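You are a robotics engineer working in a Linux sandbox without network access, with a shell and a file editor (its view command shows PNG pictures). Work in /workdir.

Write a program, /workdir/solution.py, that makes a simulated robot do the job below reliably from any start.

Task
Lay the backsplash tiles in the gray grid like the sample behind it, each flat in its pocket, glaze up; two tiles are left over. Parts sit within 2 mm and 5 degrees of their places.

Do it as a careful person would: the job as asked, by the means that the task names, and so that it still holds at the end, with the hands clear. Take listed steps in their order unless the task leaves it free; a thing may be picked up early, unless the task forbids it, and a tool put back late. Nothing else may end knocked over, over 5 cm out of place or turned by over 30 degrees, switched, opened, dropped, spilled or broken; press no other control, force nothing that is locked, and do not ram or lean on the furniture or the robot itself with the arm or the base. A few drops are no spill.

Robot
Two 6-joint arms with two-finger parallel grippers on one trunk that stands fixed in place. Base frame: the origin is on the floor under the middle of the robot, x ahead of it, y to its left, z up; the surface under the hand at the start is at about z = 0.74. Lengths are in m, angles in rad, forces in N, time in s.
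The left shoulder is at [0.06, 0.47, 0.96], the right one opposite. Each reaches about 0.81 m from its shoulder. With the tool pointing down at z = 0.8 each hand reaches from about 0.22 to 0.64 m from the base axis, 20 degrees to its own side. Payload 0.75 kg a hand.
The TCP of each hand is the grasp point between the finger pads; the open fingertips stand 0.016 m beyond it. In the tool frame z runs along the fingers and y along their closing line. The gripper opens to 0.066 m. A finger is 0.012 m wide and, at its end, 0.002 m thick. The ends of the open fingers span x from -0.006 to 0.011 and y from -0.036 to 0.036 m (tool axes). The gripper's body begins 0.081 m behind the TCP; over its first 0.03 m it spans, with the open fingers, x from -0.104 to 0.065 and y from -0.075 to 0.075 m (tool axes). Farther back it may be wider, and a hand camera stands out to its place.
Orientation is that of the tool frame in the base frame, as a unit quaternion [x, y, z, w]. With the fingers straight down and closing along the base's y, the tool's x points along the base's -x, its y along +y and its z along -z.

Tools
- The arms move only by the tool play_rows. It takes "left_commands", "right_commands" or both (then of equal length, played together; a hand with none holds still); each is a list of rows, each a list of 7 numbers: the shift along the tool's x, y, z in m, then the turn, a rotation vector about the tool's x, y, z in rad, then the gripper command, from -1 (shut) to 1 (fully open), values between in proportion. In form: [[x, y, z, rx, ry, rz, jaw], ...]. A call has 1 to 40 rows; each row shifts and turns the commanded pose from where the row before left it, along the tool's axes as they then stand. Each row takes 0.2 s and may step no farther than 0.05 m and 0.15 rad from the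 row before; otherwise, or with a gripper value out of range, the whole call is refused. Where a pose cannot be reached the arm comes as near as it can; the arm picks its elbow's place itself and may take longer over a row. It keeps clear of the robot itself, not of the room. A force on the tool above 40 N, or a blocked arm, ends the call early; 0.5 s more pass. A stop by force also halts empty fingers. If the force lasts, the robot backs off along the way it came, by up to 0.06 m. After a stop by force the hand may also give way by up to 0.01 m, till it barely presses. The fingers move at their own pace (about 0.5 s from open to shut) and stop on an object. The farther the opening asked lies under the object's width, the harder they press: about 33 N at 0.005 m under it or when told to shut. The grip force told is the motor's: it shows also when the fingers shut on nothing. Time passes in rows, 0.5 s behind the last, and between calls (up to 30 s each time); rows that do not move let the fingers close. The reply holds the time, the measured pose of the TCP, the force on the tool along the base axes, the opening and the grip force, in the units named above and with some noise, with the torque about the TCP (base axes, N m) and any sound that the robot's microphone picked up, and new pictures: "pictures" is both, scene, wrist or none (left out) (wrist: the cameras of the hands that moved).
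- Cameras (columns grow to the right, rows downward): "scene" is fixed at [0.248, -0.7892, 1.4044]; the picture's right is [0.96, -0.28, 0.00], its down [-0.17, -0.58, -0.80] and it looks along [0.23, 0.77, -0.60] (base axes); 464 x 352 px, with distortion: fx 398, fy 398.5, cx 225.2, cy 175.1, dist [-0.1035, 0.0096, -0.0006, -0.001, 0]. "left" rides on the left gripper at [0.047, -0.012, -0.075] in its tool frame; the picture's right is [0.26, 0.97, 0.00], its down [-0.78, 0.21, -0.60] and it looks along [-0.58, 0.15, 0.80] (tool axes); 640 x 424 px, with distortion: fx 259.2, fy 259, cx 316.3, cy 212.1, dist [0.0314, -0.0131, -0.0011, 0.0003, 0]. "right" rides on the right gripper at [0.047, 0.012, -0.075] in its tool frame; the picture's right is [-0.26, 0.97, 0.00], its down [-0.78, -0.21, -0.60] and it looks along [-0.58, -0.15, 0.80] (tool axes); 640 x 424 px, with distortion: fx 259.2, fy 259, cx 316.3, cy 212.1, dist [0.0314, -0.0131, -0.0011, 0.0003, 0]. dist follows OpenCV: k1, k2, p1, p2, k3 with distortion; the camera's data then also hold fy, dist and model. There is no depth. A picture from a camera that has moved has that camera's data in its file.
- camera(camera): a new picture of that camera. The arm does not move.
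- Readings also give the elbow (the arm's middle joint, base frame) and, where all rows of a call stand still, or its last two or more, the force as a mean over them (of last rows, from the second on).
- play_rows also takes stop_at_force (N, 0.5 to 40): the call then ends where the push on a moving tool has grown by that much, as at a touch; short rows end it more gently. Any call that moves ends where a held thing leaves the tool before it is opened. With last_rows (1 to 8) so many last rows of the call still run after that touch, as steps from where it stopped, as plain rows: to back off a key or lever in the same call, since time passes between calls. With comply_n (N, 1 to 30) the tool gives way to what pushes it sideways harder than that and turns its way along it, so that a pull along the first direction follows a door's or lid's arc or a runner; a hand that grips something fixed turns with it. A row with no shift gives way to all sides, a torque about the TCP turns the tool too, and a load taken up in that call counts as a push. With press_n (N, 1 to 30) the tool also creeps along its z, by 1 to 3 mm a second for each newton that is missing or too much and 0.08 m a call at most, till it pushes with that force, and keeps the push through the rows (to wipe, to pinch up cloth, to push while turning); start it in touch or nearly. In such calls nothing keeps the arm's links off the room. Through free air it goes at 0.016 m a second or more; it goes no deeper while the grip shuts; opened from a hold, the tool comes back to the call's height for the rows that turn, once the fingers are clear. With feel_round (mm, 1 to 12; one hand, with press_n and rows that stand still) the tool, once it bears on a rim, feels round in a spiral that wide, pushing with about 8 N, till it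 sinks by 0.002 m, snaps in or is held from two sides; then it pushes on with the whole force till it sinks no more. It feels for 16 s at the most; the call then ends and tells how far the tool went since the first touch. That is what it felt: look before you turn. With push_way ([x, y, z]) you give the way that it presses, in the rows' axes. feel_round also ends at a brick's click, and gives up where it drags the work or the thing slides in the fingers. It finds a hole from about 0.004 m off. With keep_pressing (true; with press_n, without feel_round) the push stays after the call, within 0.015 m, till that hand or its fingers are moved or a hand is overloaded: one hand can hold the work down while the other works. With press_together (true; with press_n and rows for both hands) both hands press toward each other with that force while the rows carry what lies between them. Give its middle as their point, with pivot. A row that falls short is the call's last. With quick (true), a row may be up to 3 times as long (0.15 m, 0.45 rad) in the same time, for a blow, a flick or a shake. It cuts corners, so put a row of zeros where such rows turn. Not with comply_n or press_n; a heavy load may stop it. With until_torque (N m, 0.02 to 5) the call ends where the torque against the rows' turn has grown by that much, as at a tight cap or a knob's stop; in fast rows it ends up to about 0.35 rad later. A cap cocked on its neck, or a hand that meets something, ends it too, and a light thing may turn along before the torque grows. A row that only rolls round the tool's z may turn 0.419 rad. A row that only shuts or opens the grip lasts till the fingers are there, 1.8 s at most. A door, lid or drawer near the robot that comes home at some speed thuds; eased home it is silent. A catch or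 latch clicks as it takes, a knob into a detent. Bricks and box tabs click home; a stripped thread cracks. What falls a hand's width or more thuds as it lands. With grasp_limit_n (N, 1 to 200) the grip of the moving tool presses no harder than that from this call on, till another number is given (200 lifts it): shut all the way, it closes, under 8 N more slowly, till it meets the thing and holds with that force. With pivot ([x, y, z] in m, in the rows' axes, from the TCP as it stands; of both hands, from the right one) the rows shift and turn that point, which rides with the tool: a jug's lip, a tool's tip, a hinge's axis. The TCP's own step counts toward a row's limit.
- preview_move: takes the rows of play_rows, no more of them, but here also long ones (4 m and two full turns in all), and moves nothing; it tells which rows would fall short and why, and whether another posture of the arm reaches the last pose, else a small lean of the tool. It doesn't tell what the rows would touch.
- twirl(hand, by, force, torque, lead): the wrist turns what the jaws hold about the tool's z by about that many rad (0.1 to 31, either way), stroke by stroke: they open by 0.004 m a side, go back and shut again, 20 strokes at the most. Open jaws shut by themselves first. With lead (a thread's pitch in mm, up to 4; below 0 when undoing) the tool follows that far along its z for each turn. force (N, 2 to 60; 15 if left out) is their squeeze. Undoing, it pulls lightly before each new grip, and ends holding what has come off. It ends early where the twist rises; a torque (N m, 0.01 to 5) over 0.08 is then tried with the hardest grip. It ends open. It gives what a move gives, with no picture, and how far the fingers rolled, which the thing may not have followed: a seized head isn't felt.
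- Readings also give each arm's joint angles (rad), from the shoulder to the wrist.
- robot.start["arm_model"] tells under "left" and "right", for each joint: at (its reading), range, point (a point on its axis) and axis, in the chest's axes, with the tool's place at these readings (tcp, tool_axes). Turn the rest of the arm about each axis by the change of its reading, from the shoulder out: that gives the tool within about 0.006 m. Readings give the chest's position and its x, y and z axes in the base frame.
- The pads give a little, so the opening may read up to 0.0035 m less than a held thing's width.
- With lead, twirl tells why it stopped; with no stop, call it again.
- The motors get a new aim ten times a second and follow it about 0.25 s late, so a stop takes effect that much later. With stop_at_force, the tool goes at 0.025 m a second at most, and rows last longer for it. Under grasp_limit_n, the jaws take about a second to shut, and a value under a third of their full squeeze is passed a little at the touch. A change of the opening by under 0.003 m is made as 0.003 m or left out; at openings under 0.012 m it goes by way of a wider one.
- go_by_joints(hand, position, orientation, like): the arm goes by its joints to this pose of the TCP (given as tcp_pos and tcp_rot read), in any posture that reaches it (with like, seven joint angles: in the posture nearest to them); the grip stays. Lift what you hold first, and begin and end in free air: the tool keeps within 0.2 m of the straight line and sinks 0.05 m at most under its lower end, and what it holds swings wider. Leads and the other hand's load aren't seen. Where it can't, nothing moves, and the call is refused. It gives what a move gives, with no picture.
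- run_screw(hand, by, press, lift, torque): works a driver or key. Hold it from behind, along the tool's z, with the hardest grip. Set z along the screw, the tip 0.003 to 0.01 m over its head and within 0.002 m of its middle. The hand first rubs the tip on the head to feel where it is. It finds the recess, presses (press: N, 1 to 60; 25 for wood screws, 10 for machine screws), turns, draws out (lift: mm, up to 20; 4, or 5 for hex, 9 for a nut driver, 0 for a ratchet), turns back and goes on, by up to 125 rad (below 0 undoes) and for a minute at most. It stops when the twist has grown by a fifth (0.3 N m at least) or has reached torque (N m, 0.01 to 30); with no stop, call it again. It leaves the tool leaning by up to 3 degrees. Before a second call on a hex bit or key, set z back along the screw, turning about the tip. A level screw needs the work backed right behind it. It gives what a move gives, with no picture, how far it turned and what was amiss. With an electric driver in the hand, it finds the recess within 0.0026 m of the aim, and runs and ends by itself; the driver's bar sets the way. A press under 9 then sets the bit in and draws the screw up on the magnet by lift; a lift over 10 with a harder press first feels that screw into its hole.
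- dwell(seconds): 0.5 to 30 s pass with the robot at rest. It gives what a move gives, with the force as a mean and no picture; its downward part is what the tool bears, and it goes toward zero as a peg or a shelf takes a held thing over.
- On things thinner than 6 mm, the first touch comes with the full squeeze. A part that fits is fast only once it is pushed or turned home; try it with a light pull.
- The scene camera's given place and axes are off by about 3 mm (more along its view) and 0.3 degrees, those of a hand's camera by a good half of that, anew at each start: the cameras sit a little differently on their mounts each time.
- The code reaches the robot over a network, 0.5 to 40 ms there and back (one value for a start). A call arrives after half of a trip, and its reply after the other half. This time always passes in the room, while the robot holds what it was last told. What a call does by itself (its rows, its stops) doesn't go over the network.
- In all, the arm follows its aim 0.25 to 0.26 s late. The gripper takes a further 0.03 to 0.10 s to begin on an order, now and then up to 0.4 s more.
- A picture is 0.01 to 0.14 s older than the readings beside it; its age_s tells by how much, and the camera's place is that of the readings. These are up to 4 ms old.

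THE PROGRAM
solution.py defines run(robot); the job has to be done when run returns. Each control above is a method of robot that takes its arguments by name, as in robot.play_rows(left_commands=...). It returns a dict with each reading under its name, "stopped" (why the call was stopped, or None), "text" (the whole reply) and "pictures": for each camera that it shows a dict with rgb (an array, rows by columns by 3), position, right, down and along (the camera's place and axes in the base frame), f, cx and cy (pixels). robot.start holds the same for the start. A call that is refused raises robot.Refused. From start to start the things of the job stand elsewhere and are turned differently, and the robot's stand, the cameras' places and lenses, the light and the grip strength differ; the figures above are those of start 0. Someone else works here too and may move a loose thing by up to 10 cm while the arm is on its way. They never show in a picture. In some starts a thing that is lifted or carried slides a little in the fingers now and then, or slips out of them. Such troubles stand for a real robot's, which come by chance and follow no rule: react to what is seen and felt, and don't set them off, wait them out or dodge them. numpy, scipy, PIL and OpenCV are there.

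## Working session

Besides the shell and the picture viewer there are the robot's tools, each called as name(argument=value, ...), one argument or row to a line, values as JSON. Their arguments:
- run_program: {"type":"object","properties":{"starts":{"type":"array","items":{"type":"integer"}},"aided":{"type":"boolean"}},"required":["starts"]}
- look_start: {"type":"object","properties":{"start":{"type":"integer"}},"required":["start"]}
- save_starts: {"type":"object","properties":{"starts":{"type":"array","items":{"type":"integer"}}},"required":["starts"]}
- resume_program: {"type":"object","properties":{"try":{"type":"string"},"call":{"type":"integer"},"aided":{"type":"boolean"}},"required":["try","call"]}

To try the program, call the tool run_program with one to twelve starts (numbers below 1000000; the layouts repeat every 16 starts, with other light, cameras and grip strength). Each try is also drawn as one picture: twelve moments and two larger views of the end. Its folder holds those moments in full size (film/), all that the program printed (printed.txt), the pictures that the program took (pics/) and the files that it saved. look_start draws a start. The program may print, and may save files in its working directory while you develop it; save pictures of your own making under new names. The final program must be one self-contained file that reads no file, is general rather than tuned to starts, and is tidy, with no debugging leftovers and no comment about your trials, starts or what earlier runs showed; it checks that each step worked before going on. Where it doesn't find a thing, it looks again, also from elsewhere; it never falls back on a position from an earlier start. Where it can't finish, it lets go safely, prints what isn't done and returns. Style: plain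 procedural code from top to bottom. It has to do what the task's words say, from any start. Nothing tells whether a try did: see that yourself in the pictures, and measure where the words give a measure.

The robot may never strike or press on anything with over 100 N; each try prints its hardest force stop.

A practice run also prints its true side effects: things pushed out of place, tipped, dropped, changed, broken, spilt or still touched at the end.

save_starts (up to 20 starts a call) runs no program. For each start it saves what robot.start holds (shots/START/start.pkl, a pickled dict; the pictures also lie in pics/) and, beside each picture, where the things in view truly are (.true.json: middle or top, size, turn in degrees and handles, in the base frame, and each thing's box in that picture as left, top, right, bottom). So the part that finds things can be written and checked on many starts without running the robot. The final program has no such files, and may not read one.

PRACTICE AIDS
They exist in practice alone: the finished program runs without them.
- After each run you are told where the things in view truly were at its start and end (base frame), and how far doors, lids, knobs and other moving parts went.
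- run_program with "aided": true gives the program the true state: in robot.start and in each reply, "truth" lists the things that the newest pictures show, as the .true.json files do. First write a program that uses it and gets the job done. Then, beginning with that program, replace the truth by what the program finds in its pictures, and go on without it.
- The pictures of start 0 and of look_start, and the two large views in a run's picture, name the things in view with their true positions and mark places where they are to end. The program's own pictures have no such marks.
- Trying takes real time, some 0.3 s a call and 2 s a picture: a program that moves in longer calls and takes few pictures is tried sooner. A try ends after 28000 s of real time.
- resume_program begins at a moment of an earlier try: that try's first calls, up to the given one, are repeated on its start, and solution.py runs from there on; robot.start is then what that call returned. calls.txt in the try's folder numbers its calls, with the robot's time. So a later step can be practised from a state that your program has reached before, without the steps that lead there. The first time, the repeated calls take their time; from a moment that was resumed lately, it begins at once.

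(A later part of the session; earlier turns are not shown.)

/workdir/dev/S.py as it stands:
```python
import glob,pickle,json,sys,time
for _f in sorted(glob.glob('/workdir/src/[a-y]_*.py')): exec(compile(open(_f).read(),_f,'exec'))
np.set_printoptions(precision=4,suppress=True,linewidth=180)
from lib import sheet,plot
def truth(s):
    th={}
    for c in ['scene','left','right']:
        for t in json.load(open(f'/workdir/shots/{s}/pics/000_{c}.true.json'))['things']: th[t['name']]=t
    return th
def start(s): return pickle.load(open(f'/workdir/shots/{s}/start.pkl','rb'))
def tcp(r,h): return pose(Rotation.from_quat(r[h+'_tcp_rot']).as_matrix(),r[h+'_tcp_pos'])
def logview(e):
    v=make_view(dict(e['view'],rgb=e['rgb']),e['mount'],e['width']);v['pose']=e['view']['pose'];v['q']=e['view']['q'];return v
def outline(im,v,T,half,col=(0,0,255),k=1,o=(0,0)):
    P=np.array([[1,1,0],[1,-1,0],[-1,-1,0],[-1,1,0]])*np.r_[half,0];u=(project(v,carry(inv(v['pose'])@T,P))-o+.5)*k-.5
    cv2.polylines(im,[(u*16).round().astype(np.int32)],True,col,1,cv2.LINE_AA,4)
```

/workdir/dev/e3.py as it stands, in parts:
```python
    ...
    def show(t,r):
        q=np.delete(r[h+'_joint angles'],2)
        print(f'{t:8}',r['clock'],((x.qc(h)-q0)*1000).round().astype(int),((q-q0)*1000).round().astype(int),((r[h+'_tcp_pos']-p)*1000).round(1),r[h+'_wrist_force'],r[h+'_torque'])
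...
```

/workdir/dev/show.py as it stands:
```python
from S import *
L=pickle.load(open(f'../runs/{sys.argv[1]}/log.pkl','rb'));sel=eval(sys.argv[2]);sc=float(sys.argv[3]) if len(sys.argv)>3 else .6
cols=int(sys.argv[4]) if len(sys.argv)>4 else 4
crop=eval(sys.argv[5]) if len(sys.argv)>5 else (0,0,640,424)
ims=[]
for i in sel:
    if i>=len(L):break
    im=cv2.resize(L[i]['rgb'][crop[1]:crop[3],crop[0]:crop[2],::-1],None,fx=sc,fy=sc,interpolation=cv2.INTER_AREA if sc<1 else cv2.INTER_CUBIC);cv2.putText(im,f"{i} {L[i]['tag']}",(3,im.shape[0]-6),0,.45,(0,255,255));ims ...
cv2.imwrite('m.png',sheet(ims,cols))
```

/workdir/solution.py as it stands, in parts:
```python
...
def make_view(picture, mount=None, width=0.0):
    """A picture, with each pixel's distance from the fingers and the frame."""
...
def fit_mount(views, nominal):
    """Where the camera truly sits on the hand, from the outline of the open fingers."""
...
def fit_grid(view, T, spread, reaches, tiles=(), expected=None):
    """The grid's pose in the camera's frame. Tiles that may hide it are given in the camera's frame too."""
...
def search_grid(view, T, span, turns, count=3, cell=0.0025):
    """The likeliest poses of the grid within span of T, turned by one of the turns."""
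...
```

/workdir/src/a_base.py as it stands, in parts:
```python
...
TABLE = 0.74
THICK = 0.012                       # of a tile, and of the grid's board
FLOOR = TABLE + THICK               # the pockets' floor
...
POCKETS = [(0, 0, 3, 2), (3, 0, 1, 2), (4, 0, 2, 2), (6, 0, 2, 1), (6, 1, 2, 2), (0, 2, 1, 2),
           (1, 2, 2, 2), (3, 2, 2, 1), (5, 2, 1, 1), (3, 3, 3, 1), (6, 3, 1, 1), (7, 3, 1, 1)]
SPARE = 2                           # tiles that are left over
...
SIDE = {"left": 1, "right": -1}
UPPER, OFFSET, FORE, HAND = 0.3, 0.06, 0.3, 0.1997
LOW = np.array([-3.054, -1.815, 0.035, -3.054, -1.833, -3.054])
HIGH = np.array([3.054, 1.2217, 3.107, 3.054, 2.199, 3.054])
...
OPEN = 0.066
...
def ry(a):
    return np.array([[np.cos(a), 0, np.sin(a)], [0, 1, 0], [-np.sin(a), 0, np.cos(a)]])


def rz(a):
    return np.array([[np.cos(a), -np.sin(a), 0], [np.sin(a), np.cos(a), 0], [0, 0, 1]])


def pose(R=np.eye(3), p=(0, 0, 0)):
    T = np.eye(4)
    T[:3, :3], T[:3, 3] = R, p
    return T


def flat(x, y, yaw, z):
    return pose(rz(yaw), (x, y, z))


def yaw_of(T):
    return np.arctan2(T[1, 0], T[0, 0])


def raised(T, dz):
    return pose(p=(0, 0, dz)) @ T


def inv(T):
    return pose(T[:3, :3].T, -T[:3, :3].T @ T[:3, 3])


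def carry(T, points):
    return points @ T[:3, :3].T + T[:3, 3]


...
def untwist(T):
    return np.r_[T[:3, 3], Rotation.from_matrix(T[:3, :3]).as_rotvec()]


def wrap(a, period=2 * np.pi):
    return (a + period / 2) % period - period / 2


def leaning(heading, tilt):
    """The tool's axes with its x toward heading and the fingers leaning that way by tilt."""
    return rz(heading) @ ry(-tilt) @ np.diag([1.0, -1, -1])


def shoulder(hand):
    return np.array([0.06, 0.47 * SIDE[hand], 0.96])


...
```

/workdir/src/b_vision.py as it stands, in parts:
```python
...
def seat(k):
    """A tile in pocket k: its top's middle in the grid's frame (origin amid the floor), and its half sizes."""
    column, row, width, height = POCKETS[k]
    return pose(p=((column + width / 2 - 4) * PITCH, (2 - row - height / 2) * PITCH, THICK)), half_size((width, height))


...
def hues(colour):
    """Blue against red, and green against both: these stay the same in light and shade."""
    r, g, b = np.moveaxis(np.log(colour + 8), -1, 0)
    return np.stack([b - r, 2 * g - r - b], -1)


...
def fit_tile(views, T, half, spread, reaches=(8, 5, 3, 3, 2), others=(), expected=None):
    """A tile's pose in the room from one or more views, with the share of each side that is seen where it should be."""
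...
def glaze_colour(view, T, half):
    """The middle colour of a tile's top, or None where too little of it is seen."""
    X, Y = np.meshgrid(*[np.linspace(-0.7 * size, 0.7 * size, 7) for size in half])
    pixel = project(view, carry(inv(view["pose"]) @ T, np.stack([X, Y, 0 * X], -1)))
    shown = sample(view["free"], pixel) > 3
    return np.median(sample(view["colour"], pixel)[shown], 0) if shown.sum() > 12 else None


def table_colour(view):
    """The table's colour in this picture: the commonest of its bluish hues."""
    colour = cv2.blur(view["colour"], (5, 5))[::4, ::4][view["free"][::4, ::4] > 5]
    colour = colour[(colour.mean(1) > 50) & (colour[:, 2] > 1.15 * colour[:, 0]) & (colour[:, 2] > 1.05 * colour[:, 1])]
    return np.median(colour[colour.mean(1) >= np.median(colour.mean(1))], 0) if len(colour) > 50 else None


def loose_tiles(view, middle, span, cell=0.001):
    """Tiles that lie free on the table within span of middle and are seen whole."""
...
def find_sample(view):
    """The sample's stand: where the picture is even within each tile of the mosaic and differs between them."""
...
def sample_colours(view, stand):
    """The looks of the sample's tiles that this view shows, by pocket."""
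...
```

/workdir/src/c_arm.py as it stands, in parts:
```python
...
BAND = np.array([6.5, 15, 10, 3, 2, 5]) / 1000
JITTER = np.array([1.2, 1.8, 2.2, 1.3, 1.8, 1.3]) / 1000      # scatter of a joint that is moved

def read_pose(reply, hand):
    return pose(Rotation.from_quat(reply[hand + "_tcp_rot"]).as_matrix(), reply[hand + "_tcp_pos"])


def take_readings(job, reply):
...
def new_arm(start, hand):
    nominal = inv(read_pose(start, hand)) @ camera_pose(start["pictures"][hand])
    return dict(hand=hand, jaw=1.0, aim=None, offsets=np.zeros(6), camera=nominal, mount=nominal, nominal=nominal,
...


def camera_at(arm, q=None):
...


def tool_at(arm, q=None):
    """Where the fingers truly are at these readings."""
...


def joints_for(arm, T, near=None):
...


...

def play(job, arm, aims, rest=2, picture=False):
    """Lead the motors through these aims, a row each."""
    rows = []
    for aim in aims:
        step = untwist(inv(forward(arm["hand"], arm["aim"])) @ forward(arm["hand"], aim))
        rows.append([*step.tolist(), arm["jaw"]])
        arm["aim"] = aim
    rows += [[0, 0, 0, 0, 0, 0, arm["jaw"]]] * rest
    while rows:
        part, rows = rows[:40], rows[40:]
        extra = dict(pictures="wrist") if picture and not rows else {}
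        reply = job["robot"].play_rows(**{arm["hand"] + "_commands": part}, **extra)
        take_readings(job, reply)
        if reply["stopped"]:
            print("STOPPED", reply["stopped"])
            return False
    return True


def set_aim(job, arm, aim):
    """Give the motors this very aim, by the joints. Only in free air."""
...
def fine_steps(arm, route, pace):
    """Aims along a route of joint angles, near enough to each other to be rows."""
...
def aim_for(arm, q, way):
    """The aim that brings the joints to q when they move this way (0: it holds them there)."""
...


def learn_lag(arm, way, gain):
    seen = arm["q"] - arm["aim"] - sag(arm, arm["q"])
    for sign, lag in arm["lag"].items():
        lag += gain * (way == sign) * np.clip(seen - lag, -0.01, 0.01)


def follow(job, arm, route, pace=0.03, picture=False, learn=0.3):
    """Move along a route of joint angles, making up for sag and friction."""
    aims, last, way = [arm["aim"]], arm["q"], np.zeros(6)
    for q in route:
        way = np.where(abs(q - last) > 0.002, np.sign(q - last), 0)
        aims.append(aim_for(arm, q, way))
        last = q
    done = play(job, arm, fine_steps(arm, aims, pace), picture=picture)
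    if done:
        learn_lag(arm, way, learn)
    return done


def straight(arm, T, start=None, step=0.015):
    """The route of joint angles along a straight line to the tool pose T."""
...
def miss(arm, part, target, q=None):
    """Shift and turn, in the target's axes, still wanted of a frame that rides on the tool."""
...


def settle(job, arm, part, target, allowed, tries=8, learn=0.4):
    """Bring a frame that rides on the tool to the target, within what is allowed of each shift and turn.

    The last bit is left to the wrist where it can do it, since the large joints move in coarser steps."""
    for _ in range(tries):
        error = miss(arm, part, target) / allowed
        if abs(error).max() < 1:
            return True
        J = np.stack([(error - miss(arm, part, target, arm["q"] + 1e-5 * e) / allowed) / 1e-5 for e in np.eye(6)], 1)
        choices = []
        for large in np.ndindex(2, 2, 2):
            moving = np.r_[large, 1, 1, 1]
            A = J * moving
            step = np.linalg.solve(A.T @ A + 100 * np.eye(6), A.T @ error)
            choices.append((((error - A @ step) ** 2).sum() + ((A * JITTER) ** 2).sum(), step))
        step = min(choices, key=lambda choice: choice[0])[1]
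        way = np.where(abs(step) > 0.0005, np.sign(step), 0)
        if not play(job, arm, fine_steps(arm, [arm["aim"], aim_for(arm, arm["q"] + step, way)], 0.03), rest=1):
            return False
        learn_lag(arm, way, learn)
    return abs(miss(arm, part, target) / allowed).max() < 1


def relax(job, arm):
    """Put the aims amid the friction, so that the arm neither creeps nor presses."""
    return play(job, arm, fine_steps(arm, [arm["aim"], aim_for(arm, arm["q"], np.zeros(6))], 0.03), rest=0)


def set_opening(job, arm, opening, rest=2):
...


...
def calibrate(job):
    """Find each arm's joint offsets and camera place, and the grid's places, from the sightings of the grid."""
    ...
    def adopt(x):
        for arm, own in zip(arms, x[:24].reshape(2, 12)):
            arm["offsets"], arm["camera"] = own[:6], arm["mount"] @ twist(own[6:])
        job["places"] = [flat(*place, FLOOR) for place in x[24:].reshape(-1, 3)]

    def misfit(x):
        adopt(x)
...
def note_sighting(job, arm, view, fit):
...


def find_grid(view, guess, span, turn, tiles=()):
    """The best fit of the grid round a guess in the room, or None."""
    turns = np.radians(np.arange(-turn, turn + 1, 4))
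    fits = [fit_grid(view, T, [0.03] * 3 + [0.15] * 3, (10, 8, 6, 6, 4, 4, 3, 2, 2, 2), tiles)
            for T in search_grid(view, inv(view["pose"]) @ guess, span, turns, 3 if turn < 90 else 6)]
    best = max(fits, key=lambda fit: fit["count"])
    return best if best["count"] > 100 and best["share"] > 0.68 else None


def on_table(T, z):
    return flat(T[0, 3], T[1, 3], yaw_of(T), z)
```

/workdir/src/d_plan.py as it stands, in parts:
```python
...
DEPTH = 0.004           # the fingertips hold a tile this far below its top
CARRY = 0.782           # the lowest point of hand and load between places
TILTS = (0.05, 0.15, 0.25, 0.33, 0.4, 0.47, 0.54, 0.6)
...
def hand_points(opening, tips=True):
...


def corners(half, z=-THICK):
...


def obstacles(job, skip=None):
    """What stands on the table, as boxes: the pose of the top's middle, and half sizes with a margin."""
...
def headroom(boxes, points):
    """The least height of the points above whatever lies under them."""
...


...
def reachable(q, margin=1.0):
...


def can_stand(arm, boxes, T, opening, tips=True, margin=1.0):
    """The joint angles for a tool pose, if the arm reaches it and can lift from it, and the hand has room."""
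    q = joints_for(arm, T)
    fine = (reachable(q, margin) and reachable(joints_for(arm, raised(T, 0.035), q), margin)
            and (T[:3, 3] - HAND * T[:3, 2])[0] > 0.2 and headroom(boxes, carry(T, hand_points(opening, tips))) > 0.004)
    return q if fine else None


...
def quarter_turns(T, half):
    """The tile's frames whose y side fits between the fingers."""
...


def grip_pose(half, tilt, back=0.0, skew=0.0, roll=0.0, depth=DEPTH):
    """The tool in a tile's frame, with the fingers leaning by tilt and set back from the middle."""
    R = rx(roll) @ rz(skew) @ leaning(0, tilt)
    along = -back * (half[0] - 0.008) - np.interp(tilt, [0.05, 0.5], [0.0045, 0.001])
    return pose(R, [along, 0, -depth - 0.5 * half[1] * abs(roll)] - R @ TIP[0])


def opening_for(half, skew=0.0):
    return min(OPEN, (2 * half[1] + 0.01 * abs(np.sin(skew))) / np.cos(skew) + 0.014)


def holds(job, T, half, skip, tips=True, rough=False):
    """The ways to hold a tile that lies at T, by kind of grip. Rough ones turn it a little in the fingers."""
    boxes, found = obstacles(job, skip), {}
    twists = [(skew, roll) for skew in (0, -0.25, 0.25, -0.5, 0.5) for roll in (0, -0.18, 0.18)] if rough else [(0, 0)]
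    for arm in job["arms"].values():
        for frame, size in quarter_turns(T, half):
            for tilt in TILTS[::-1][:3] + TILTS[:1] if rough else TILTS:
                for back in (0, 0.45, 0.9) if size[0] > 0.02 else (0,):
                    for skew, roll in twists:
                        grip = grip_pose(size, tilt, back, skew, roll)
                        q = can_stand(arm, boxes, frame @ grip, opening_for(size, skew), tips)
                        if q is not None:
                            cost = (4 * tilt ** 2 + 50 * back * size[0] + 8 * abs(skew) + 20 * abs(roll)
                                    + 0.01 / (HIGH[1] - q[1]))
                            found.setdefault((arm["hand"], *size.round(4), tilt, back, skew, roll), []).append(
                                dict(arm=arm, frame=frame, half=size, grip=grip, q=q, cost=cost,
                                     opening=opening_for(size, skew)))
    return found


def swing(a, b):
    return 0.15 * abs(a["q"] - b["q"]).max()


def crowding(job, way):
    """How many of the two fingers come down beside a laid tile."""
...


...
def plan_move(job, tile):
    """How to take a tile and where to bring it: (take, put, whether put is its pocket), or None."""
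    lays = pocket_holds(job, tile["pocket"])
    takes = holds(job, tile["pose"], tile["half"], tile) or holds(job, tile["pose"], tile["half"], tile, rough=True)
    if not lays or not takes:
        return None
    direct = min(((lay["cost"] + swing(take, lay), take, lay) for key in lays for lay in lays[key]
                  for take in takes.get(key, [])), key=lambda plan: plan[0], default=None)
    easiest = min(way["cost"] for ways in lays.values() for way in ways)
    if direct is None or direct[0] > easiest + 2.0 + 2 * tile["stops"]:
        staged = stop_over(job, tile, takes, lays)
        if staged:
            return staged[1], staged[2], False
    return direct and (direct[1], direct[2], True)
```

```bash
cd /workdir; python - <<'E'
c=open('src/c_arm.py').read()
c=c.replace('''        if reply["stopped"]:
            print("STOPPED", reply["stopped"])
            return False
    return True
''','''        if reply["stopped"]:
            print("The", arm["hand"], "arm was stopped:", reply["stopped"])
            set_aim(job, arm, aim_for(arm, arm["q"] - [0, 0.01, 0, 0, 0, 0], -SHOULDER_JOINT))
            return False
    return True
''')
c=c.replace('''def play(job, arm, aims, rest=2, picture=False):''','''def play(job, arm, aims, rest=2):''')
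c=c.replace('''        extra = dict(pictures="wrist") if picture and not rows else {}
        reply = job["robot"].play_rows(**{arm["hand"] + "_commands": part}, **extra)''','''        reply = job["robot"].play_rows(**{arm["hand"] + "_commands": part})''')
c=c.replace('''def follow(job, arm, route, pace=0.03, picture=False, learn=0.3):''','''def follow(job, arm, route, pace=0.03, learn=0.3):''')
c=c.replace('''pace), picture=picture)''','''pace))''')
c=c.replace('''

def read_pose''','''SHOULDER_JOINT = np.array([0, 1.0, 0, 0, 0, 0])


def read_pose''',1)
c=c.replace('''        lag += gain * (way == sign) * np.clip(seen - lag, -0.01, 0.01)
''','''        lag += gain * (way == sign) * np.clip(seen - lag, -0.01, 0.01)
        lag[:] = np.clip(lag, -sign * BAND - 0.02, -sign * BAND + 0.02)
''')
i=c.index('def settle(');j=c.index('def relax(')
c=c[:i]+'''def settle(job, arm, part, target, allowed, slope=(0, 0), tries=8):
    """Bring a frame that rides on the tool to the target, within what is allowed of each shift and turn.

    An error in height is taken along the slope. The last bit is left to the wrist where it can do it,
    since the large joints move in coarser steps."""
    def error(q):
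        wanted = miss(arm, part, target, q)
        return (wanted - wanted[2] * np.r_[slope, 0, 0, 0, 0]) / allowed

    for n in range(tries):
        now = error(arm["q"])
        if abs(now).max() < 1 + 0.1 * max(0, n - 3):
            trace("settled", n, now * allowed * 1000)  #dbg
            return True
        J = np.stack([(now - error(arm["q"] + 1e-5 * e)) / 1e-5 for e in np.eye(6)], 1)
        choices = []
        for large in np.ndindex(2, 2, 2):
            A = J * np.r_[large, 1, 1, 1]
            step = np.linalg.solve(A.T @ A + 100 * np.eye(6), A.T @ now)
            choices.append((((now - A @ step) ** 2).sum() + ((A * JITTER) ** 2).sum(), step))
        step = min(choices, key=lambda choice: choice[0])[1]
        way = np.where(abs(step) > 0.0005, np.sign(step), 0)
        if not play(job, arm, fine_steps(arm, [arm["aim"], aim_for(arm, arm["q"] + step, way)], 0.03), rest=1):
            return False
        learn_lag(arm, way, 0.4)
    trace("unsettled", error(arm["q"]) * allowed * 1000)  #dbg
    return abs(error(arm["q"])).max() < 2


def sinking(arm, part):
    """How a frame on the tool moves in its own axes for each radian of the shoulder joint."""
    return untwist(inv(tool_at(arm) @ part) @ tool_at(arm, arm["q"] + 1e-4 * SHOULDER_JOINT) @ part)[:3] / 1e-4


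def sink(job, arm, part, height):
    """Lower a frame on the tool to this height by the shoulder alone, while friction holds the other joints."""
    for share in (0.7, 1, 1):
        left = (tool_at(arm) @ part)[2, 3] - height
        if left < 0.0005:
            return True
        q = arm["q"] + SHOULDER_JOINT * share * left / abs(sinking(arm, part)[2])
        aim = aim_for(arm, q, SHOULDER_JOINT)
        if share == 1 and arm["aim"][1] > aim[1] - (q - arm["q"])[1]:
            aim[1] = min(arm["aim"][1] + (q - arm["q"])[1], aim[1] + 0.004)
        if not play(job, arm, fine_steps(arm, [arm["aim"], aim], 0.008), rest=1):
            return False
    return (tool_at(arm) @ part)[2, 3] - height < 0.001


'''+c[j:]
c=c.replace('''def find_grid(view, guess, span, turn, tiles=()):
    """The best fit of the grid round a guess in the room, or None."""
    turns = np.radians(np.arange(-turn, turn + 1, 4))
    fits = [fit_grid(view, T, [0.03] * 3 + [0.15] * 3, (10, 8, 6, 6, 4, 4, 3, 2, 2, 2), tiles)
            for T in search_grid(view, inv(view["pose"]) @ guess, span, turns, 3 if turn < 90 else 6)]
''','''def find_grid(job, view, guess, span, turn, covers=()):
    """The best fit of the grid within span and turn (degrees) of a guess in the room, or None."""
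    shades = {tile["pocket"]: tile["shade"] for tile in job["tiles"] if tile["laid"]}
    turns = np.radians(np.arange(-turn, turn + 1, 4))
    fits = [fit_grid(view, T, [0.03] * 3 + [0.15] * 3, (10, 8, 6, 6, 4, 4, 3, 2, 2, 2), list(shades), covers)
            for T in search_grid(view, inv(view["pose"]) @ guess, span, turns, 3 if turn < 30 else 6, shades)]
''')
c=c.replace('''        job["places"] = [flat(*place, FLOOR) for place in x[24:].reshape(-1, 3)]
''','''        job["places"] = [flat(*place, FLOOR) for place in x[24:].reshape(-1, 3)]
        job["grid"] = job["places"][-1]
''')
i=c.index('\n\ndef on_table');c=c[:i]
open('src/c_arm.py','w').write(c)
a=open('src/a_base.py').read()
a=a.replace('''def raised(''','''def on_table(T, z):
    return flat(T[0, 3], T[1, 3], yaw_of(T), z)


def raised(''')
open('src/a_base.py','w').write(a)

d=open('src/d_plan.py').read()
d=d.replace('''hand_points(opening, tips))) > 0.004)''','''hand_points(opening, tips))) > 0.003)''')
d=d.replace('''-depth - 0.5 * half[1] * abs(roll)]''','''-depth]''')
i=d.index('def holds(');j=d.index('def swing')
d=d[:i]+'''def holds(job, T, half, skip, tips=True, rough=False):
    """The ways to hold a tile that lies at T, by kind of grip. Rough ones lie askew, and serve only to drag it."""
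    boxes, found = obstacles(job, skip), {}
    twists = [(skew, roll) for skew in np.arange(-0.8, 0.9, 0.2) for roll in (0, -0.1, 0.1)] if rough else [(0, 0)]
    for arm in job["arms"].values():
        for frame, size in quarter_turns(T, half):
            for tilt in TILTS[1::2] if rough else TILTS:
                for back in (0, 0.45, 0.9)[:3 - rough] if size[0] > 0.02 else (0,):
                    for skew, roll in twists:
                        grip = grip_pose(size, tilt, back, skew, roll, DEPTH + 0.0012 * rough)
                        opening = opening_for(size, skew)
                        q = can_stand(arm, boxes, frame @ grip, opening, tips) if opening < 0.07 else None
                        if q is not None:
                            cost = (4 * tilt ** 2 + 50 * back * size[0] + 6 * abs(skew) + 8 * abs(roll)
                                    + 0.01 / (HIGH[1] - q[1]))
                            found.setdefault((arm["hand"], *size.round(4), tilt, back), []).append(
                                dict(arm=arm, frame=frame, half=size, grip=grip, q=q, cost=cost, opening=min(OPEN, opening)))
    return found


def easiest(found):
    return min((way for ways in found.values() for way in ways), key=lambda way: way["cost"], default=None)


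'''+d[j:]
d=d.replace('''    return min(OPEN, (2 * half[1] + 0.01 * abs(np.sin(skew))) / np.cos(skew) + 0.014)''','''    return (2 * half[1] + 0.01 * abs(np.sin(skew))) / np.cos(skew) + 0.014''')
d=d.replace('''    takes = holds(job, tile["pose"], tile["half"], tile) or holds(job, tile["pose"], tile["half"], tile, rough=True)
''','''    takes = holds(job, tile["pose"], tile["half"], tile)
''').replace('''    easiest = min(way["cost"] for ways in lays.values() for way in ways)
    if direct is None or direct[0] > easiest + 2.0''','''    if direct is None or direct[0] > easiest(lays)["cost"] + 2.0''')
d+='''

# ---------------------------------------------------------------- getting about
def travel(job, arm, T):
    """Go to a tool pose: up, then level and low across the table, drawn in where something is in the way."""
    points = hand_points(arm["width"])
    if arm["held"]:
        points = np.vstack([points, carry(arm["held"]["part"], corners(arm["held"]["half"]))])
    boxes = obstacles(job, arm["held"] and arm["held"]["tile"])
    up = np.array([0, -1.0, 0, 0, 1, 0])

    def lowest(q):
        return carry(tool_at(arm, q), points)[:, 2].min()

    rise = straight(arm, raised(tool_at(arm), max(0, CARRY - lowest(arm["q"]))))
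    first, last = rise[-1], joints_for(arm, raised(T, max(0, CARRY - lowest(joints_for(arm, T)))))
    parts = np.linspace(0, 1, 3 + int(abs((last - first) * [10, 10, 10, 7, 7, 7]).max()))[1:-1]
    for draw_in, over in ((0, 0), (0.2, 0), (0.4, 0), (0.6, 0), (0.4, 0.05), (0.5, 0.1), (0.6, 0.16)):
        route = []
        for part in parts:
            bump = np.sin(np.pi * part) ** 0.6
            q = first + (last - first) * part + bump * draw_in * np.array([0, -0.5, 1, 0, -0.5, 0])
            level = lowest(first) + (lowest(last) - lowest(first)) * part + bump * over
            for _ in range(2):
                q = q + up * np.clip((level - lowest(q)) * 0.01 / (lowest(q + 0.01 * up) - lowest(q)), -0.3, 0.3)
            route.append(np.clip(q, LOW, HIGH))
        if min(headroom(boxes, carry(tool_at(arm, q), points)) for q in route) > 0.01:
            break
    trace("travel", draw_in, over, len(parts))  #dbg
    if not follow(job, arm, rise + route + [last] + straight(arm, T, last)[:-1] + [joints_for(arm, T)], 0.04, learn=0):
        return False
    set_aim(job, arm, arm["aim"])
    return abs(miss(arm, np.eye(4), T)[:3]).max() < 0.015


def park(job, arm):
    side = SIDE[arm["hand"]]
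    T = pose(leaning(-0.6 * side, 0), (0.28, 0.36 * side, 0.95))
    return np.linalg.norm(tool_at(arm)[:3, 3] - T[:3, 3]) < 0.03 or travel(job, arm, T)


def make_way(job, arm):
    """Park the other arm."""
    return all(park(job, other) for other in job["arms"].values() if other is not arm)
'''
open('src/d_plan.py','w').write(d)
E
cat > src/e_survey.py <<'E'


# ---------------------------------------------------------------- getting to know the scene
# Where a hand looks from, for the left one: heading, tilt, distance.
GRID_VIEWS = [(-0.8, 0.45, 0.32), (-0.9, 0.15, 0.24), (-1.6, 0.6, 0.22), (-2.2, 0.1, 0.26), (-0.2, 0.1, 0.28),
              (0.0, 0.7, 0.24), (0.7, 0.35, 0.24)]
# The same for the table, with the spot (x, y) that it looks at.
TABLE_VIEWS = [(0.62, 0.22, -0.6, 0.55, 0.27), (0.42, 0.2, -0.9, 0.3, 0.28), (0.52, 0.36, -0.5, 0.3, 0.28)]
MORE_VIEWS = [(0.68, 0.34, -0.4, 0.7, 0.25), (0.36, 0.36, -1.2, 0.1, 0.25), (0.35, 0.05, -1.2, 0.3, 0.25),
              (0.58, 0.08, -1.0, 0.6, 0.25), (0.5, 0.25, 0.6, 0.3, 0.22), (0.72, 0.18, -0.8, 0.8, 0.3)]


def look_at(job, arm, x, y, heading, tilt, distance, room=0.02):
    """A picture of a spot on the table, from as near to the wanted viewpoint as the arm gets. None if it can't."""
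    R = leaning(heading * SIDE[arm["hand"]], tilt)
    T = pose(R, [x, y, FLOOR] - R @ (arm["mount"][:3, 3] + distance * np.array([-0.3, 0, 0.954])))
    inward = (shoulder(arm["hand"]) - T[:3, 3]) * [1, 1, 0]
    boxes = obstacles(job)
    for part in np.arange(0, 0.4, 0.04):
        place = pose(p=part * inward) @ T
        if (reachable(joints_for(arm, place), 2) and (place[:3, 3] - HAND * place[:3, 2])[0] > 0.2
                and headroom(boxes, carry(place, hand_points(OPEN))) > room):
            return look(job, arm) if make_way(job, arm) and travel(job, arm, place) else None
    return None


def note_tiles(job, view):
    """Update the list of loose tiles from a view. Returns those that it shows."""
    eye = view["pose"][:3, 3] + 0.1 * view["pose"][:3, 2]
    found, seen = loose_tiles(view, eye, 0.3), []
    for near in (True, False):
        for new in [new for new in found if "tile" not in new]:
            alike = [tile for tile in job["tiles"] if not tile["laid"] and np.allclose(tile["half"], new["half"])
                     and not any(tile is other for other in seen) and np.linalg.norm(tile["looks"] - new["looks"]) < 0.45]
            if near:
                alike = [tile for tile in alike if np.linalg.norm(tile["pose"][:2, 3] - new["pose"][:2, 3]) < 0.015]
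            else:
                alike = [tile for tile in alike if tile["lost"] or is_gone(view, tile)]
            if alike:
                tile = new["tile"] = min(alike, key=lambda tile: np.linalg.norm(tile["looks"] - new["looks"]))
                if not near or tile["lost"] or new["weight"] > 0.6 * tile["weight"]:
                    tile.update(pose=on_table(new["pose"], FLOOR), weight=new["weight"], lost=False)
                tile["samples"].append(new["looks"])
                tile["looks"] = np.median(tile["samples"], 0)
                seen.append(tile)
            elif not near and not job["wanted"]:
                tile = dict(new, pose=on_table(new["pose"], FLOOR), samples=[new["looks"]], pocket=None,
                            laid=False, lost=False, stops=0, failures=0)
                job["tiles"].append(tile)
                seen.append(tile)
    return seen


def is_gone(view, tile):
    """Whether the view shows bare table where the tile was."""
    colour, table = glaze_colour(view, tile["pose"], tile["half"]), table_colour(view)
    return colour is not None and table is not None and np.linalg.norm(hues(colour) - hues(table)) < 0.12


def first_sight(job):
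    """Find the grid, and the sample if it shows, in the pictures that the hands take where they start."""
    for hand in ("right", "left"):
        arm = job["arms"][hand]
        view = look(job, arm)
        mount = fit_mount([view], arm["nominal"])
        if mount is not None:
            arm["mount"] = arm["camera"] = mount
        view["pose"] = camera_at(arm, view["q"])
        fit = find_grid(job, view, job["grid"], *((0.08, 16) if job["places"] else (0.25, 180)))
        if fit:
            job["places"] = job["places"] or [on_table(view["pose"] @ fit["pose"], FLOOR)]
            note_sighting(job, arm, view, fit)
            calibrate(job)
            note_sample(job, dict(view, pose=job["grid"] @ inv(fit["pose"])))
    for arm in job["arms"].values():
        set_aim(job, arm, aim_for(arm, arm["q"], np.zeros(6)))


def note_sample(job, view):
    stand = find_sample(view)
    if stand is not None:
        job["sample"] = stand
        for k, seen in sample_colours(view, stand).items():
            job["glazes"].setdefault(k, []).append(seen)
    return stand is not None


def study(job, arm):
    """Look at the grid and the table from many sides: this calibrates the arm and finds the tiles on its side."""
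    side, views, count = SIDE[arm["hand"]], [], 0
    for spec in GRID_VIEWS + TABLE_VIEWS:
        spot = (job["grid"][0, 3], job["grid"][1, 3], *spec) if len(spec) == 3 else (spec[0], spec[1] * side, *spec[2:])
        view = look_at(job, arm, *spot, room=0.02 if count > 2 else 0.04)
        if view is None:
            continue
        views.append(view)
        fit = job["places"] and find_grid(job, view, job["grid"], 0.06, 12)
        if not fit and len(spec) == 3:
            fit = find_grid(job, view, job["grid"], 0.2, 180)
        trace("study", spec, fit and (fit["count"], round(fit["share"], 2)))  #dbg
        if fit:
            place = on_table(view["pose"] @ fit["pose"], FLOOR)
            if not job["places"] or np.linalg.norm(place[:2, 3] - job["grid"][:2, 3]) > (0.015 if count > 2 else 0.04):
                job["places"].append(place)
            note_sighting(job, arm, view, fit)
            count += 1
            if count < 4:
                calibrate(job)
    mount = fit_mount(views, arm["nominal"]) if views else None
    if count < 3 or mount is None:
        return False
    arm["mount"] = mount
    misfit = calibrate(job)
    trace("calibrated", misfit, np.degrees(arm["offsets"]), untwist(inv(arm["mount"]) @ arm["camera"]) * 1000)  #dbg
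    for view in views:
        view["pose"] = camera_at(arm, view["q"])
        note_tiles(job, view)
    job["views"] += views
    return np.median(misfit) < 6


def read_sample(job):
    """Place the sample and read its colours, from the views taken so far and, if need be, from more."""
    def enough():
        return all(len(job["glazes"].get(k, [])) > 1 for k in range(len(POCKETS)))

    ahead = sorted(job["views"], key=lambda view: -view["pose"][0, 2])
    for view in ahead[:6]:
        if note_sample(job, view) and enough():
            return True
    for hand, y in (("right", -0.05), ("left", 0.05), ("right", -0.15), ("left", 0.15)):
        view = look_at(job, job["arms"][hand], 0.72, y, -0.35, 0.9, 0.36)
        if view is not None and note_sample(job, view) and enough():
            return True
    return len(job["glazes"]) == len(POCKETS)


def match_tiles(job):
    """Give each pocket the tile of its shape that looks most like the sample's."""
    glazes = np.array([np.median(job["glazes"][k], 0) for k in range(len(POCKETS))])
    white = glazes[np.argmax(glazes[:, 0] + 3 * glazes[:, 2] - abs(glazes[:, 1]))]
    stressed = white + (glazes - white) * 1.5        # the sample is duller than glaze under the lamp
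    cost = np.array([[np.linalg.norm(glaze - tile["looks"]) ** 2 + 100 * (abs(np.sort(seat(k)[1]) - np.sort(tile["half"])).max() > 0.001)
                      for tile in job["tiles"]] for k, glaze in enumerate(stressed)]).reshape(len(POCKETS), -1)
    for k, n in zip(*linear_sum_assignment(cost)):
        trace("match", k, glazes[k], job["tiles"][n]["looks"], job["tiles"][n]["pose"][:2, 3], true_name(job, job["tiles"][n]))  #dbg
        if cost[k, n] < 100 and np.linalg.norm(glazes[k] - job["tiles"][n]["looks"]) < 0.7:
            job["tiles"][n]["pocket"] = k
            job["wanted"].append(job["tiles"][n])


def search_table(job, done, first="right"):
    """Look over the table from more places till done() holds."""
    for hand in sorted(SIDE, key=lambda hand: hand != first):
        for x, y, *how in MORE_VIEWS + TABLE_VIEWS:
            if done():
                return True
            view = look_at(job, job["arms"][hand], x, y * SIDE[hand], *how)
            if view is not None:
                note_tiles(job, view)
    return done()


def survey(job):
    """Find the grid, the sample and the tiles. Returns what is amiss, or None."""
    first_sight(job)
    for hand in ("right", "left"):
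        if not study(job, job["arms"][hand]) and not study(job, job["arms"][hand]):
            return "the grid could not be measured"
    if not read_sample(job):
        return "the sample could not be read"
    search_table(job, lambda: len(job["tiles"]) >= len(POCKETS) + SPARE, "left")
    match_tiles(job)
    job["views"] = []
    return None
E
cat > src/f_work.py <<'E'


# ---------------------------------------------------------------- taking and laying a tile
def nearest_frame(T, half, wanted):
    """The frame of a tile at T that is turned most like the wanted one."""
    period = np.pi / 2 if np.isclose(half[0], half[1]) else np.pi
    return T @ pose(rz(period * np.round(wrap(yaw_of(wanted) - yaw_of(T)) / period)))


def well_seen(fit):
    return fit["share"] > 0.6 and fit["sides"][::2].max() > 0.3 and fit["sides"][1::2].max() > 0.2


def vantage(job, way, frame, skip):
    """A pose above and, where the arm can, a little behind a grip, to look from."""
    poses = [frame @ pose(p=(-back, aside, 0.036)) @ way["grip"] for back, aside in ((0.03, 0), (0, 0.03), (0, -0.03), (0, 0))]
    boxes = obstacles(job, skip)
    return next((T for T in poses if reachable(joints_for(way["arm"], T)) and abs(joints_for(way["arm"], T) - way["q"]).max() < 1
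                 and headroom(boxes, carry(T, hand_points(OPEN))) > 0.01), poses[-1])


def take(job, tile, way):
    """Look at the tile twice, close the fingers on it and check the grip."""
    arm, half = way["arm"], way["half"]
    set_opening(job, arm, way["opening"], rest=0)
    if not (make_way(job, arm) and travel(job, arm, vantage(job, way, way["frame"], tile))):
        return False
    was, first = tile["pose"], look(job, arm)
    seen = any(tile is other for other in note_tiles(job, first))
    frame = nearest_frame(tile["pose"] @ inv(was) @ way["frame"], half, way["frame"])
    fit = fit_tile([first], frame, half, [0.004, 0.004, 0.002, 0.005, 0.005, 0.1], (5, 3, 2) if seen else (12, 8, 5, 3, 2))
    trace("first", seen, round(fit["share"], 2), fit["sides"], untwist(inv(way["frame"]) @ fit["pose"]) * 1000)  #dbg
    if not well_seen(fit):
        tile["lost"] = not seen
        return False
    moved = untwist(inv(way["frame"]) @ fit["pose"])
    if np.linalg.norm(moved[:2]) > 0.015 or abs(moved[5]) > 0.15:
        return False
    if not follow(job, arm, straight(arm, raised(on_table(fit["pose"], fit["pose"][2, 3]), 0.012) @ way["grip"])):
        return False
    fit = fit_tile([first, look(job, arm)], fit["pose"], half, [0.004, 0.004, 0.004, 0.005, 0.005, 0.1], (6, 4, 3, 2, 2))
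    trace("second", round(fit["share"], 2), fit["sides"], untwist(inv(way["frame"]) @ fit["pose"]) * 1000)  #dbg
    if not well_seen(fit):
        return False
    frame, part = on_table(fit["pose"], fit["pose"][2, 3]), inv(way["grip"])
    if not (follow(job, arm, straight(arm, raised(frame, 0.002) @ way["grip"]))
            and settle(job, arm, part, raised(frame, 0.001), np.array([0.0012, 0.001, 0.0013, 0.015, 0.025, 0.02]))
            and sink(job, arm, part, frame[2, 3]) and relax(job, arm) and set_opening(job, arm, 0, rest=3)):
        return False
    part = inv(tool_at(arm)) @ frame
    trace("shut", arm["width"], arm["squeeze"], miss(arm, inv(way["grip"]), frame) * 1000)  #dbg
    arm["held"] = dict(tile=tile, half=half, part=squared(part))
    arm["load"] = 2200 * THICK * 4 * half.prod()
    return True


def squared(part):
    """A held tile's frame in the tool's as the pads leave it: amid the fingers and square to them."""
    turn = np.arctan2(part[2, 0], part[0, 0])
    return pose(ry(-turn) @ np.diag([1.0, -1, -1]), part[:3, 3] * [1, 0, 1])


def gripped(arm):
    return abs(arm["width"] + 0.0012 - 2 * arm["held"]["half"][1]) < 0.003


def let_go(job, arm, opening):
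    relax(job, arm)
    arm["held"], arm["load"] = None, 0.0
    set_opening(job, arm, opening, rest=3)


def see_held(arm, view):
    """Measure anew how the tile sits in the fingers."""
    held = arm["held"]
    for spread, reaches in (([0.0015, 0.0003, 0.001, 0.006, 0.04, 0.006], (6, 4, 3, 2, 2)),
                            ([0.006, 0.0003, 0.003, 0.006, 0.2, 0.006], (24, 16, 10, 6, 4, 3, 2, 2))):
        start = tool_at(arm, view["q"]) @ held["part"]
        fit = fit_tile([view], start, held["half"], spread, reaches, expected=tool_at(arm, view["q"]) @ squared(held["part"]))
        trace("held", round(fit["share"], 2), fit["sides"], untwist(inv(start) @ fit["pose"]) * 1000)  #dbg
        if well_seen(fit):
            held["part"] = inv(tool_at(arm, view["q"])) @ fit["pose"]
            return True
    return False


def see_grid(job, arm, view, covers=(), without=None):
    """Measure the grid anew in a near view. Returns its pose, or None."""
    eye = inv(view["pose"])
    covers = [(eye @ T, half) for T, half in covers]
    filled = [k for k in laid(job) if k != without]
    fit = fit_grid(view, eye @ job["grid"], [0.004, 0.004, 0.003, 0.01, 0.01, 0.03], (9, 6, 4, 3, 2, 2), filled, covers)
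    trace("grid", fit["count"], round(fit["share"], 2), untwist(inv(job["grid"]) @ view["pose"] @ fit["pose"]) * 1000)  #dbg
    if fit["count"] < 50 or fit["share"] < 0.66:
        fit = find_grid(job, view, job["grid"], 0.13, 48, covers)
        trace("grid searched", fit and (fit["count"], round(fit["share"], 2)))  #dbg
    if fit is None:
        return None
    job["grid"] = on_table(view["pose"] @ fit["pose"], FLOOR)
    return view["pose"] @ fit["pose"]


def aim_at_pocket(job, arm, way, in_grid):
    """Look at the held tile and the grid. Returns where the tile is to end, or None."""
    view = look(job, arm)
    if not see_held(arm, view):
        return None
    grid = see_grid(job, arm, view, [(tool_at(arm, view["q"]) @ arm["held"]["part"], way["half"])])
    return None if grid is None else grid @ in_grid


def lay(job, tile, way):
    """Bring the held tile over its pocket, line it up by sight, lower it in and let go."""
    arm, in_grid = way["arm"], inv(job["grid"]) @ way["frame"]
    if not travel(job, arm, raised(way["frame"], 0.03) @ inv(arm["held"]["part"])) or not gripped(arm):
        return False
    for attempt in range(4):
        target = aim_at_pocket(job, arm, way, in_grid)
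        if target is None or not gripped(arm):
            return False
        part = arm["held"]["part"]
        if not reachable(joints_for(arm, target @ inv(part), arm["q"]), 0.3):
            return False
        if np.linalg.norm(miss(arm, part, target)[:2]) > 0.012:
            if not travel(job, arm, raised(target, 0.03) @ inv(part)):
                return False
            continue
        way_down = sinking(arm, part)
        slope = way_down[:2] / way_down[2]
        above = target @ pose(p=(*(0.0045 * slope), 0.007))
        allowed = np.array([0.0004, 0.0004, 0.0013, 0.015, 0.02, 0.0004 / way["half"].max()])
        if miss(arm, part, above)[2] < -0.01:
            if not (follow(job, arm, straight(arm, above @ inv(part))) and settle(job, arm, part, above, 2.5 * allowed, slope, 3) is not None):
                return False
            continue
        if settle(job, arm, part, above, allowed, slope, 10) and sink(job, arm, part, target[2, 3] + 0.0015):
            trace("landed", miss(arm, part, target) * 1000, true_offset(job, tile))  #dbg
            let_go(job, arm, 2 * way["half"][1] + (0.0015 if crowding(job, dict(way, frame=job["grid"] @ in_grid)) else 0.005))
            trace("released", arm["width"], miss(arm, part, target) * 1000, true_offset(job, tile))  #dbg
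            tile["laid"] = True
            return follow(job, arm, straight(arm, raised(tool_at(arm), 0.016)), learn=0) or True
        trace("blocked", miss(arm, part, target) * 1000, true_offset(job, tile))  #dbg
        follow(job, arm, straight(arm, above @ inv(part)), learn=0)
    return False


def set_down(job, tile, way):
    """Put the held tile on the table."""
    arm = way["arm"]
    part = arm["held"]["part"]
    if not travel(job, arm, raised(way["frame"], 0.042) @ inv(part)) or not gripped(arm):
        return False
    follow(job, arm, straight(arm, raised(way["frame"], 0.004) @ inv(part)))
    sink(job, arm, part, FLOOR + 0.0005)
    tile.update(pose=on_table(tool_at(arm) @ part, FLOOR), weight=0, stops=tile["stops"] + 1)
    if way["half"][0] < way["half"][1]:
        tile["pose"] = tile["pose"] @ pose(rz(np.pi / 2))
    let_go(job, arm, way["opening"])
    return True


def check_seat(job, tile, way):
    """How the tile lies in its pocket, from two views: its pose in the pocket's frame, or None."""
    arm, (middle, half) = way["arm"], seat(tile["pocket"])
    set_opening(job, arm, OPEN, rest=2)
    views = [look(job, arm)]
    follow(job, arm, straight(arm, vantage(job, way, raised(way["frame"], 0.01), None)))
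    views.append(look(job, arm))
    for view in views:
        grid = see_grid(job, arm, view, [(job["grid"] @ middle, half + 0.002)], tile["pocket"])
        if grid is None:
            return None
        view["pose"] = inv(middle) @ inv(grid) @ view["pose"]
    fit = fit_tile(views, np.eye(4), half, [0.003, 0.003, 0.003, 0.15, 0.15, 0.08], (6, 4, 3, 2, 2))
    trace("seat", round(fit["share"], 2), fit["sides"], untwist(fit["pose"]) * 1000, carry(fit["pose"], corners(half, 0))[:, 2] * 1000, true_offset(job, tile))  #dbg
    return fit["pose"] if well_seen(fit) else None
E
cat > src/g_run.py <<'E'


# ---------------------------------------------------------------- the job
def run(robot):
    job = dict(robot=robot, arms={hand: new_arm(robot.start, hand) for hand in SIDE}, sightings=[], places=[], views=[],
               grid=flat(0.48, 0, 0, FLOOR), sample=flat(0.68, -0.05, -np.pi / 2, TABLE), glazes={}, tiles=[], wanted=[])
    take_readings(job, robot.start)
    print(survey(job), len(job["tiles"]), len(job["wanted"]))
    for tile in sorted(job["wanted"], key=lambda tile: [0, 2, 1, 3, 6, 4, 7, 8, 5, 9, 10, 11].index(tile["pocket"])):
        for attempt in range(4):
            plan = plan_move(job, tile)
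            trace("=====", true_name(job, tile), plan and (plan[0]["arm"]["hand"], plan[0]["half"], round(plan[0]["cost"], 1), round(plan[1]["cost"], 1), plan[2]))  #dbg
            if plan is None:
                break
            first, second, direct = plan
            if not take(job, tile, first):
                continue
            if not direct:
                set_down(job, tile, second)
            elif lay(job, tile, second):
                check_seat(job, tile, second)
                break
            else:
                set_down(job, tile, first)
    for arm in job["arms"].values():
        park(job, arm)
E
cat > dev/dbg.py <<'E'


import pickle, time
np.set_printoptions(precision=2, suppress=True, linewidth=220)
LOG = []
TR = []
NAMES=['large cream','short brown','square teal','short black','square white','short white','square black','short teal','small yellow','long brown','small teal','small cream']
class Spy:
    def __init__(s,r): s.r=r;s.start=r.start;s.Refused=r.Refused;s.n=0;s.truth={t['name']:t for t in r.start.get('truth',[])}
    def __getattr__(s,k):
        def f(**a):
            if k=='play_rows' and s.truth and False:a['pictures']='wrist'
            r=getattr(s.r,k)(**a);s.n+=1;s.clock=r.get('clock')
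            for t in r.get('truth',[]):s.truth[t['name']]=t
            return r
        return f
SPY=[None]
def trace(*a):
    TR.append(' '.join([f'[{SPY[0].n} p{len(LOG)}]']+[str(x).replace('np.float64','').replace('np.int64','') for x in a]));open('trace.txt','a').write(TR[-1]+'\n')
def tpose(t): return flat(*t['centre'][:2],np.radians(t['yaw']),t['centre'][2])
def true_name(job,tile):
    if 'name' not in tile and SPY[0].truth:
        c=[t for t in SPY[0].truth.values() if t['name'].endswith('tile')]
        tile['name']=min(c,key=lambda t:np.linalg.norm(np.array(t['centre'][:2])-tile['pose'][:2,3]))['name']
    return tile.get('name',tile['pocket'] is not None and NAMES[tile['pocket']])
def true_offset(job,tile):
    th=SPY[0].truth
    if not th:return ''
    t=th[true_name(job,tile)];d=inv(tpose(th['laying grid'])@seat(tile['pocket'])[0])@tpose(t)
    return 'TRUE',((d[:3,3]+[0,0,.002])*1000).round(1),round(np.degrees(wrap(yaw_of(d),np.pi/2)),1),t.get('tilt')
_look=look
def look(job,arm):
    v=_look(job,arm)
    LOG.append(dict(tag=str(SPY[0].n),hand=arm['hand'],rgb=cv2.imencode('.png',v['colour'].astype(np.uint8))[1],view={k:v[k] for k in('f','fy','cx','cy','dist','q','pose')},mount=arm['mount'],width=arm['width'],truth=dict(SPY[0].truth),G=job['grid'],laid=laid(job),held=arm['held'] and dict(part=arm['held']['part'],half=arm['held']['half'],pocket=arm['held']['tile']['pocket']),tiles=[{k:t[k] for k in('pose','half','pocket','laid','looks','shade')} for t in job['tiles']]))
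    return v
_run=run
def run(robot):
    SPY[0]=Spy(robot);t0=time.time();c0=time.process_time()
    try:_run(SPY[0])
    finally:
        pickle.dump(LOG,open('log.pkl','wb'));print('calls',SPY[0].n,'pics',len(LOG),'real',round(time.time()-t0),'cpu',round(time.process_time()-c0))
E
cat > dev/mk.sh <<'E'
cd /workdir; cat src/[a-z]_*.py dev/dbg.py $1 > solution.py; python -m py_compile solution.py
E
cat > dev/final.sh <<'E'
cd /workdir; cat src/[a-z]_*.py | grep -v '#dbg' > solution.py; python -m py_compile solution.py
E
python - <<'E'
s=open('/workdir/dev/S.py').read()
s=s.replace("def logview(e):\n    v=make_view(dict(e['view'],rgb=e['rgb'])","def rgb(e): return e['rgb'] if e['rgb'].ndim==3 else cv2.imdecode(e['rgb'],1)\ndef trace(*a):pass\ndef log(r): return pickle.load(open(glob.glob(f'/workdir/runs/{r}*/log.pkl')[0],'rb'))\ndef logview(e):\n    v=make_view(dict(e['view'],rgb=rgb(e))")
open('/workdir/dev/S.py','w').write(s)
s=open('/workdir/dev/show.py').read()
s=s.replace("L[i]['rgb'][","rgb(L[i])[").replace("pickle.load(open(f'../runs/{sys.argv[1]}/log.pkl','rb'))","log(sys.argv[1])")
open('/workdir/dev/show.py','w').write(s)
E
sh dev/mk.sh; python -m pyflakes solution.py 2>&1 | head
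```

```text
python3.13: No module named pyflakes
```

run_program(
  starts=[9],
  aided=true,
)

```text
start 9: the program ran to its end; ended at 1451 s after 1066 calls; force stops 0; side effects: bs tile5 is still touched; bs tile7 is still touched; picture: runs/012_start9/film.png
truly, at the start (base frame, m): laying grid middle [0.461, -0.065, 0.748], turned -99.0 degrees; large cream tile middle [0.445, -0.261, 0.746], turned 0.0 degrees; short brown tile middle [0.426, 0.292, 0.746], turned 33.0 degrees; square teal tile middle [0.418, 0.125, 0.746], turned -61.0 degrees; short black tile middle [0.567, -0.36, 0.746], turned -64.0 degrees; square white tile middle [0.512, 0.115, 0.746], turned -92.0 degrees; short white tile middle [0.484, -0.389, 0.746], turned -59.0 degrees; square black tile middle [0.56, -0.248, 0.746], turned -84.0 degrees; short teal tile middle [0.522, 0.211, 0.746], turned 2.0 degrees; small yellow tile middle [0.373, 0.212, 0.746], turned -78.0 degrees; long brown tile middle [0.639, -0.303, 0.746], turned -121.0 degrees; small teal tile middle [0.41, -0.353, 0.746], turned -78.0 degrees; small cream tile middle [0.582, 0.282, 0.746], turned -110.0 degrees; mosaic sample middle [0.714, -0.075, 0.817], turned -83.0 degrees; small white tile middle [0.59, 0.225, 0.746], turned -90.0 degrees; square brown tile middle [0.615, 0.14, 0.746], turned -90.0 degrees
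truly, at the end (base frame, m): laying grid middle [0.462, -0.065, 0.748], turned -99.0 degrees; large cream tile middle [0.5, -0.001, 0.758], turned -99.0 degrees; short brown tile middle [0.492, -0.055, 0.758], turned -9.0 degrees; square teal tile middle [0.485, -0.097, 0.758], turned -99.0 degrees; short black tile middle [0.565, -0.358, 0.746], turned -63.0 degrees; square white tile middle [0.339, -0.002, 0.746], turned -120.0 degrees; short white tile middle [0.269, -0.365, 0.925], turned -56.0 degrees; square black tile middle [0.444, -0.005, 0.758], turned -99.0 degrees; short teal tile middle [0.285, 0.357, 0.933], turned -125.0 degrees; small yellow tile middle [0.443, 0.242, 0.746], turned -49.0 degrees; long brown tile middle [0.639, -0.303, 0.746], turned -121.0 degrees; small teal tile middle [0.413, -0.347, 0.746], turned -79.0 degrees; small cream tile middle [0.581, 0.282, 0.746], turned -110.0 degrees; scrap tray middle [0.47, -0.51, 0.751], turned -90.0 degrees; small white tile middle [0.59, 0.225, 0.746], turned -90.0 degrees; square brown tile middle [0.615, 0.14, 0.746], turned -90.0 degrees
None 15 12
calls 1066 pics 168 real 778 cpu 107
```

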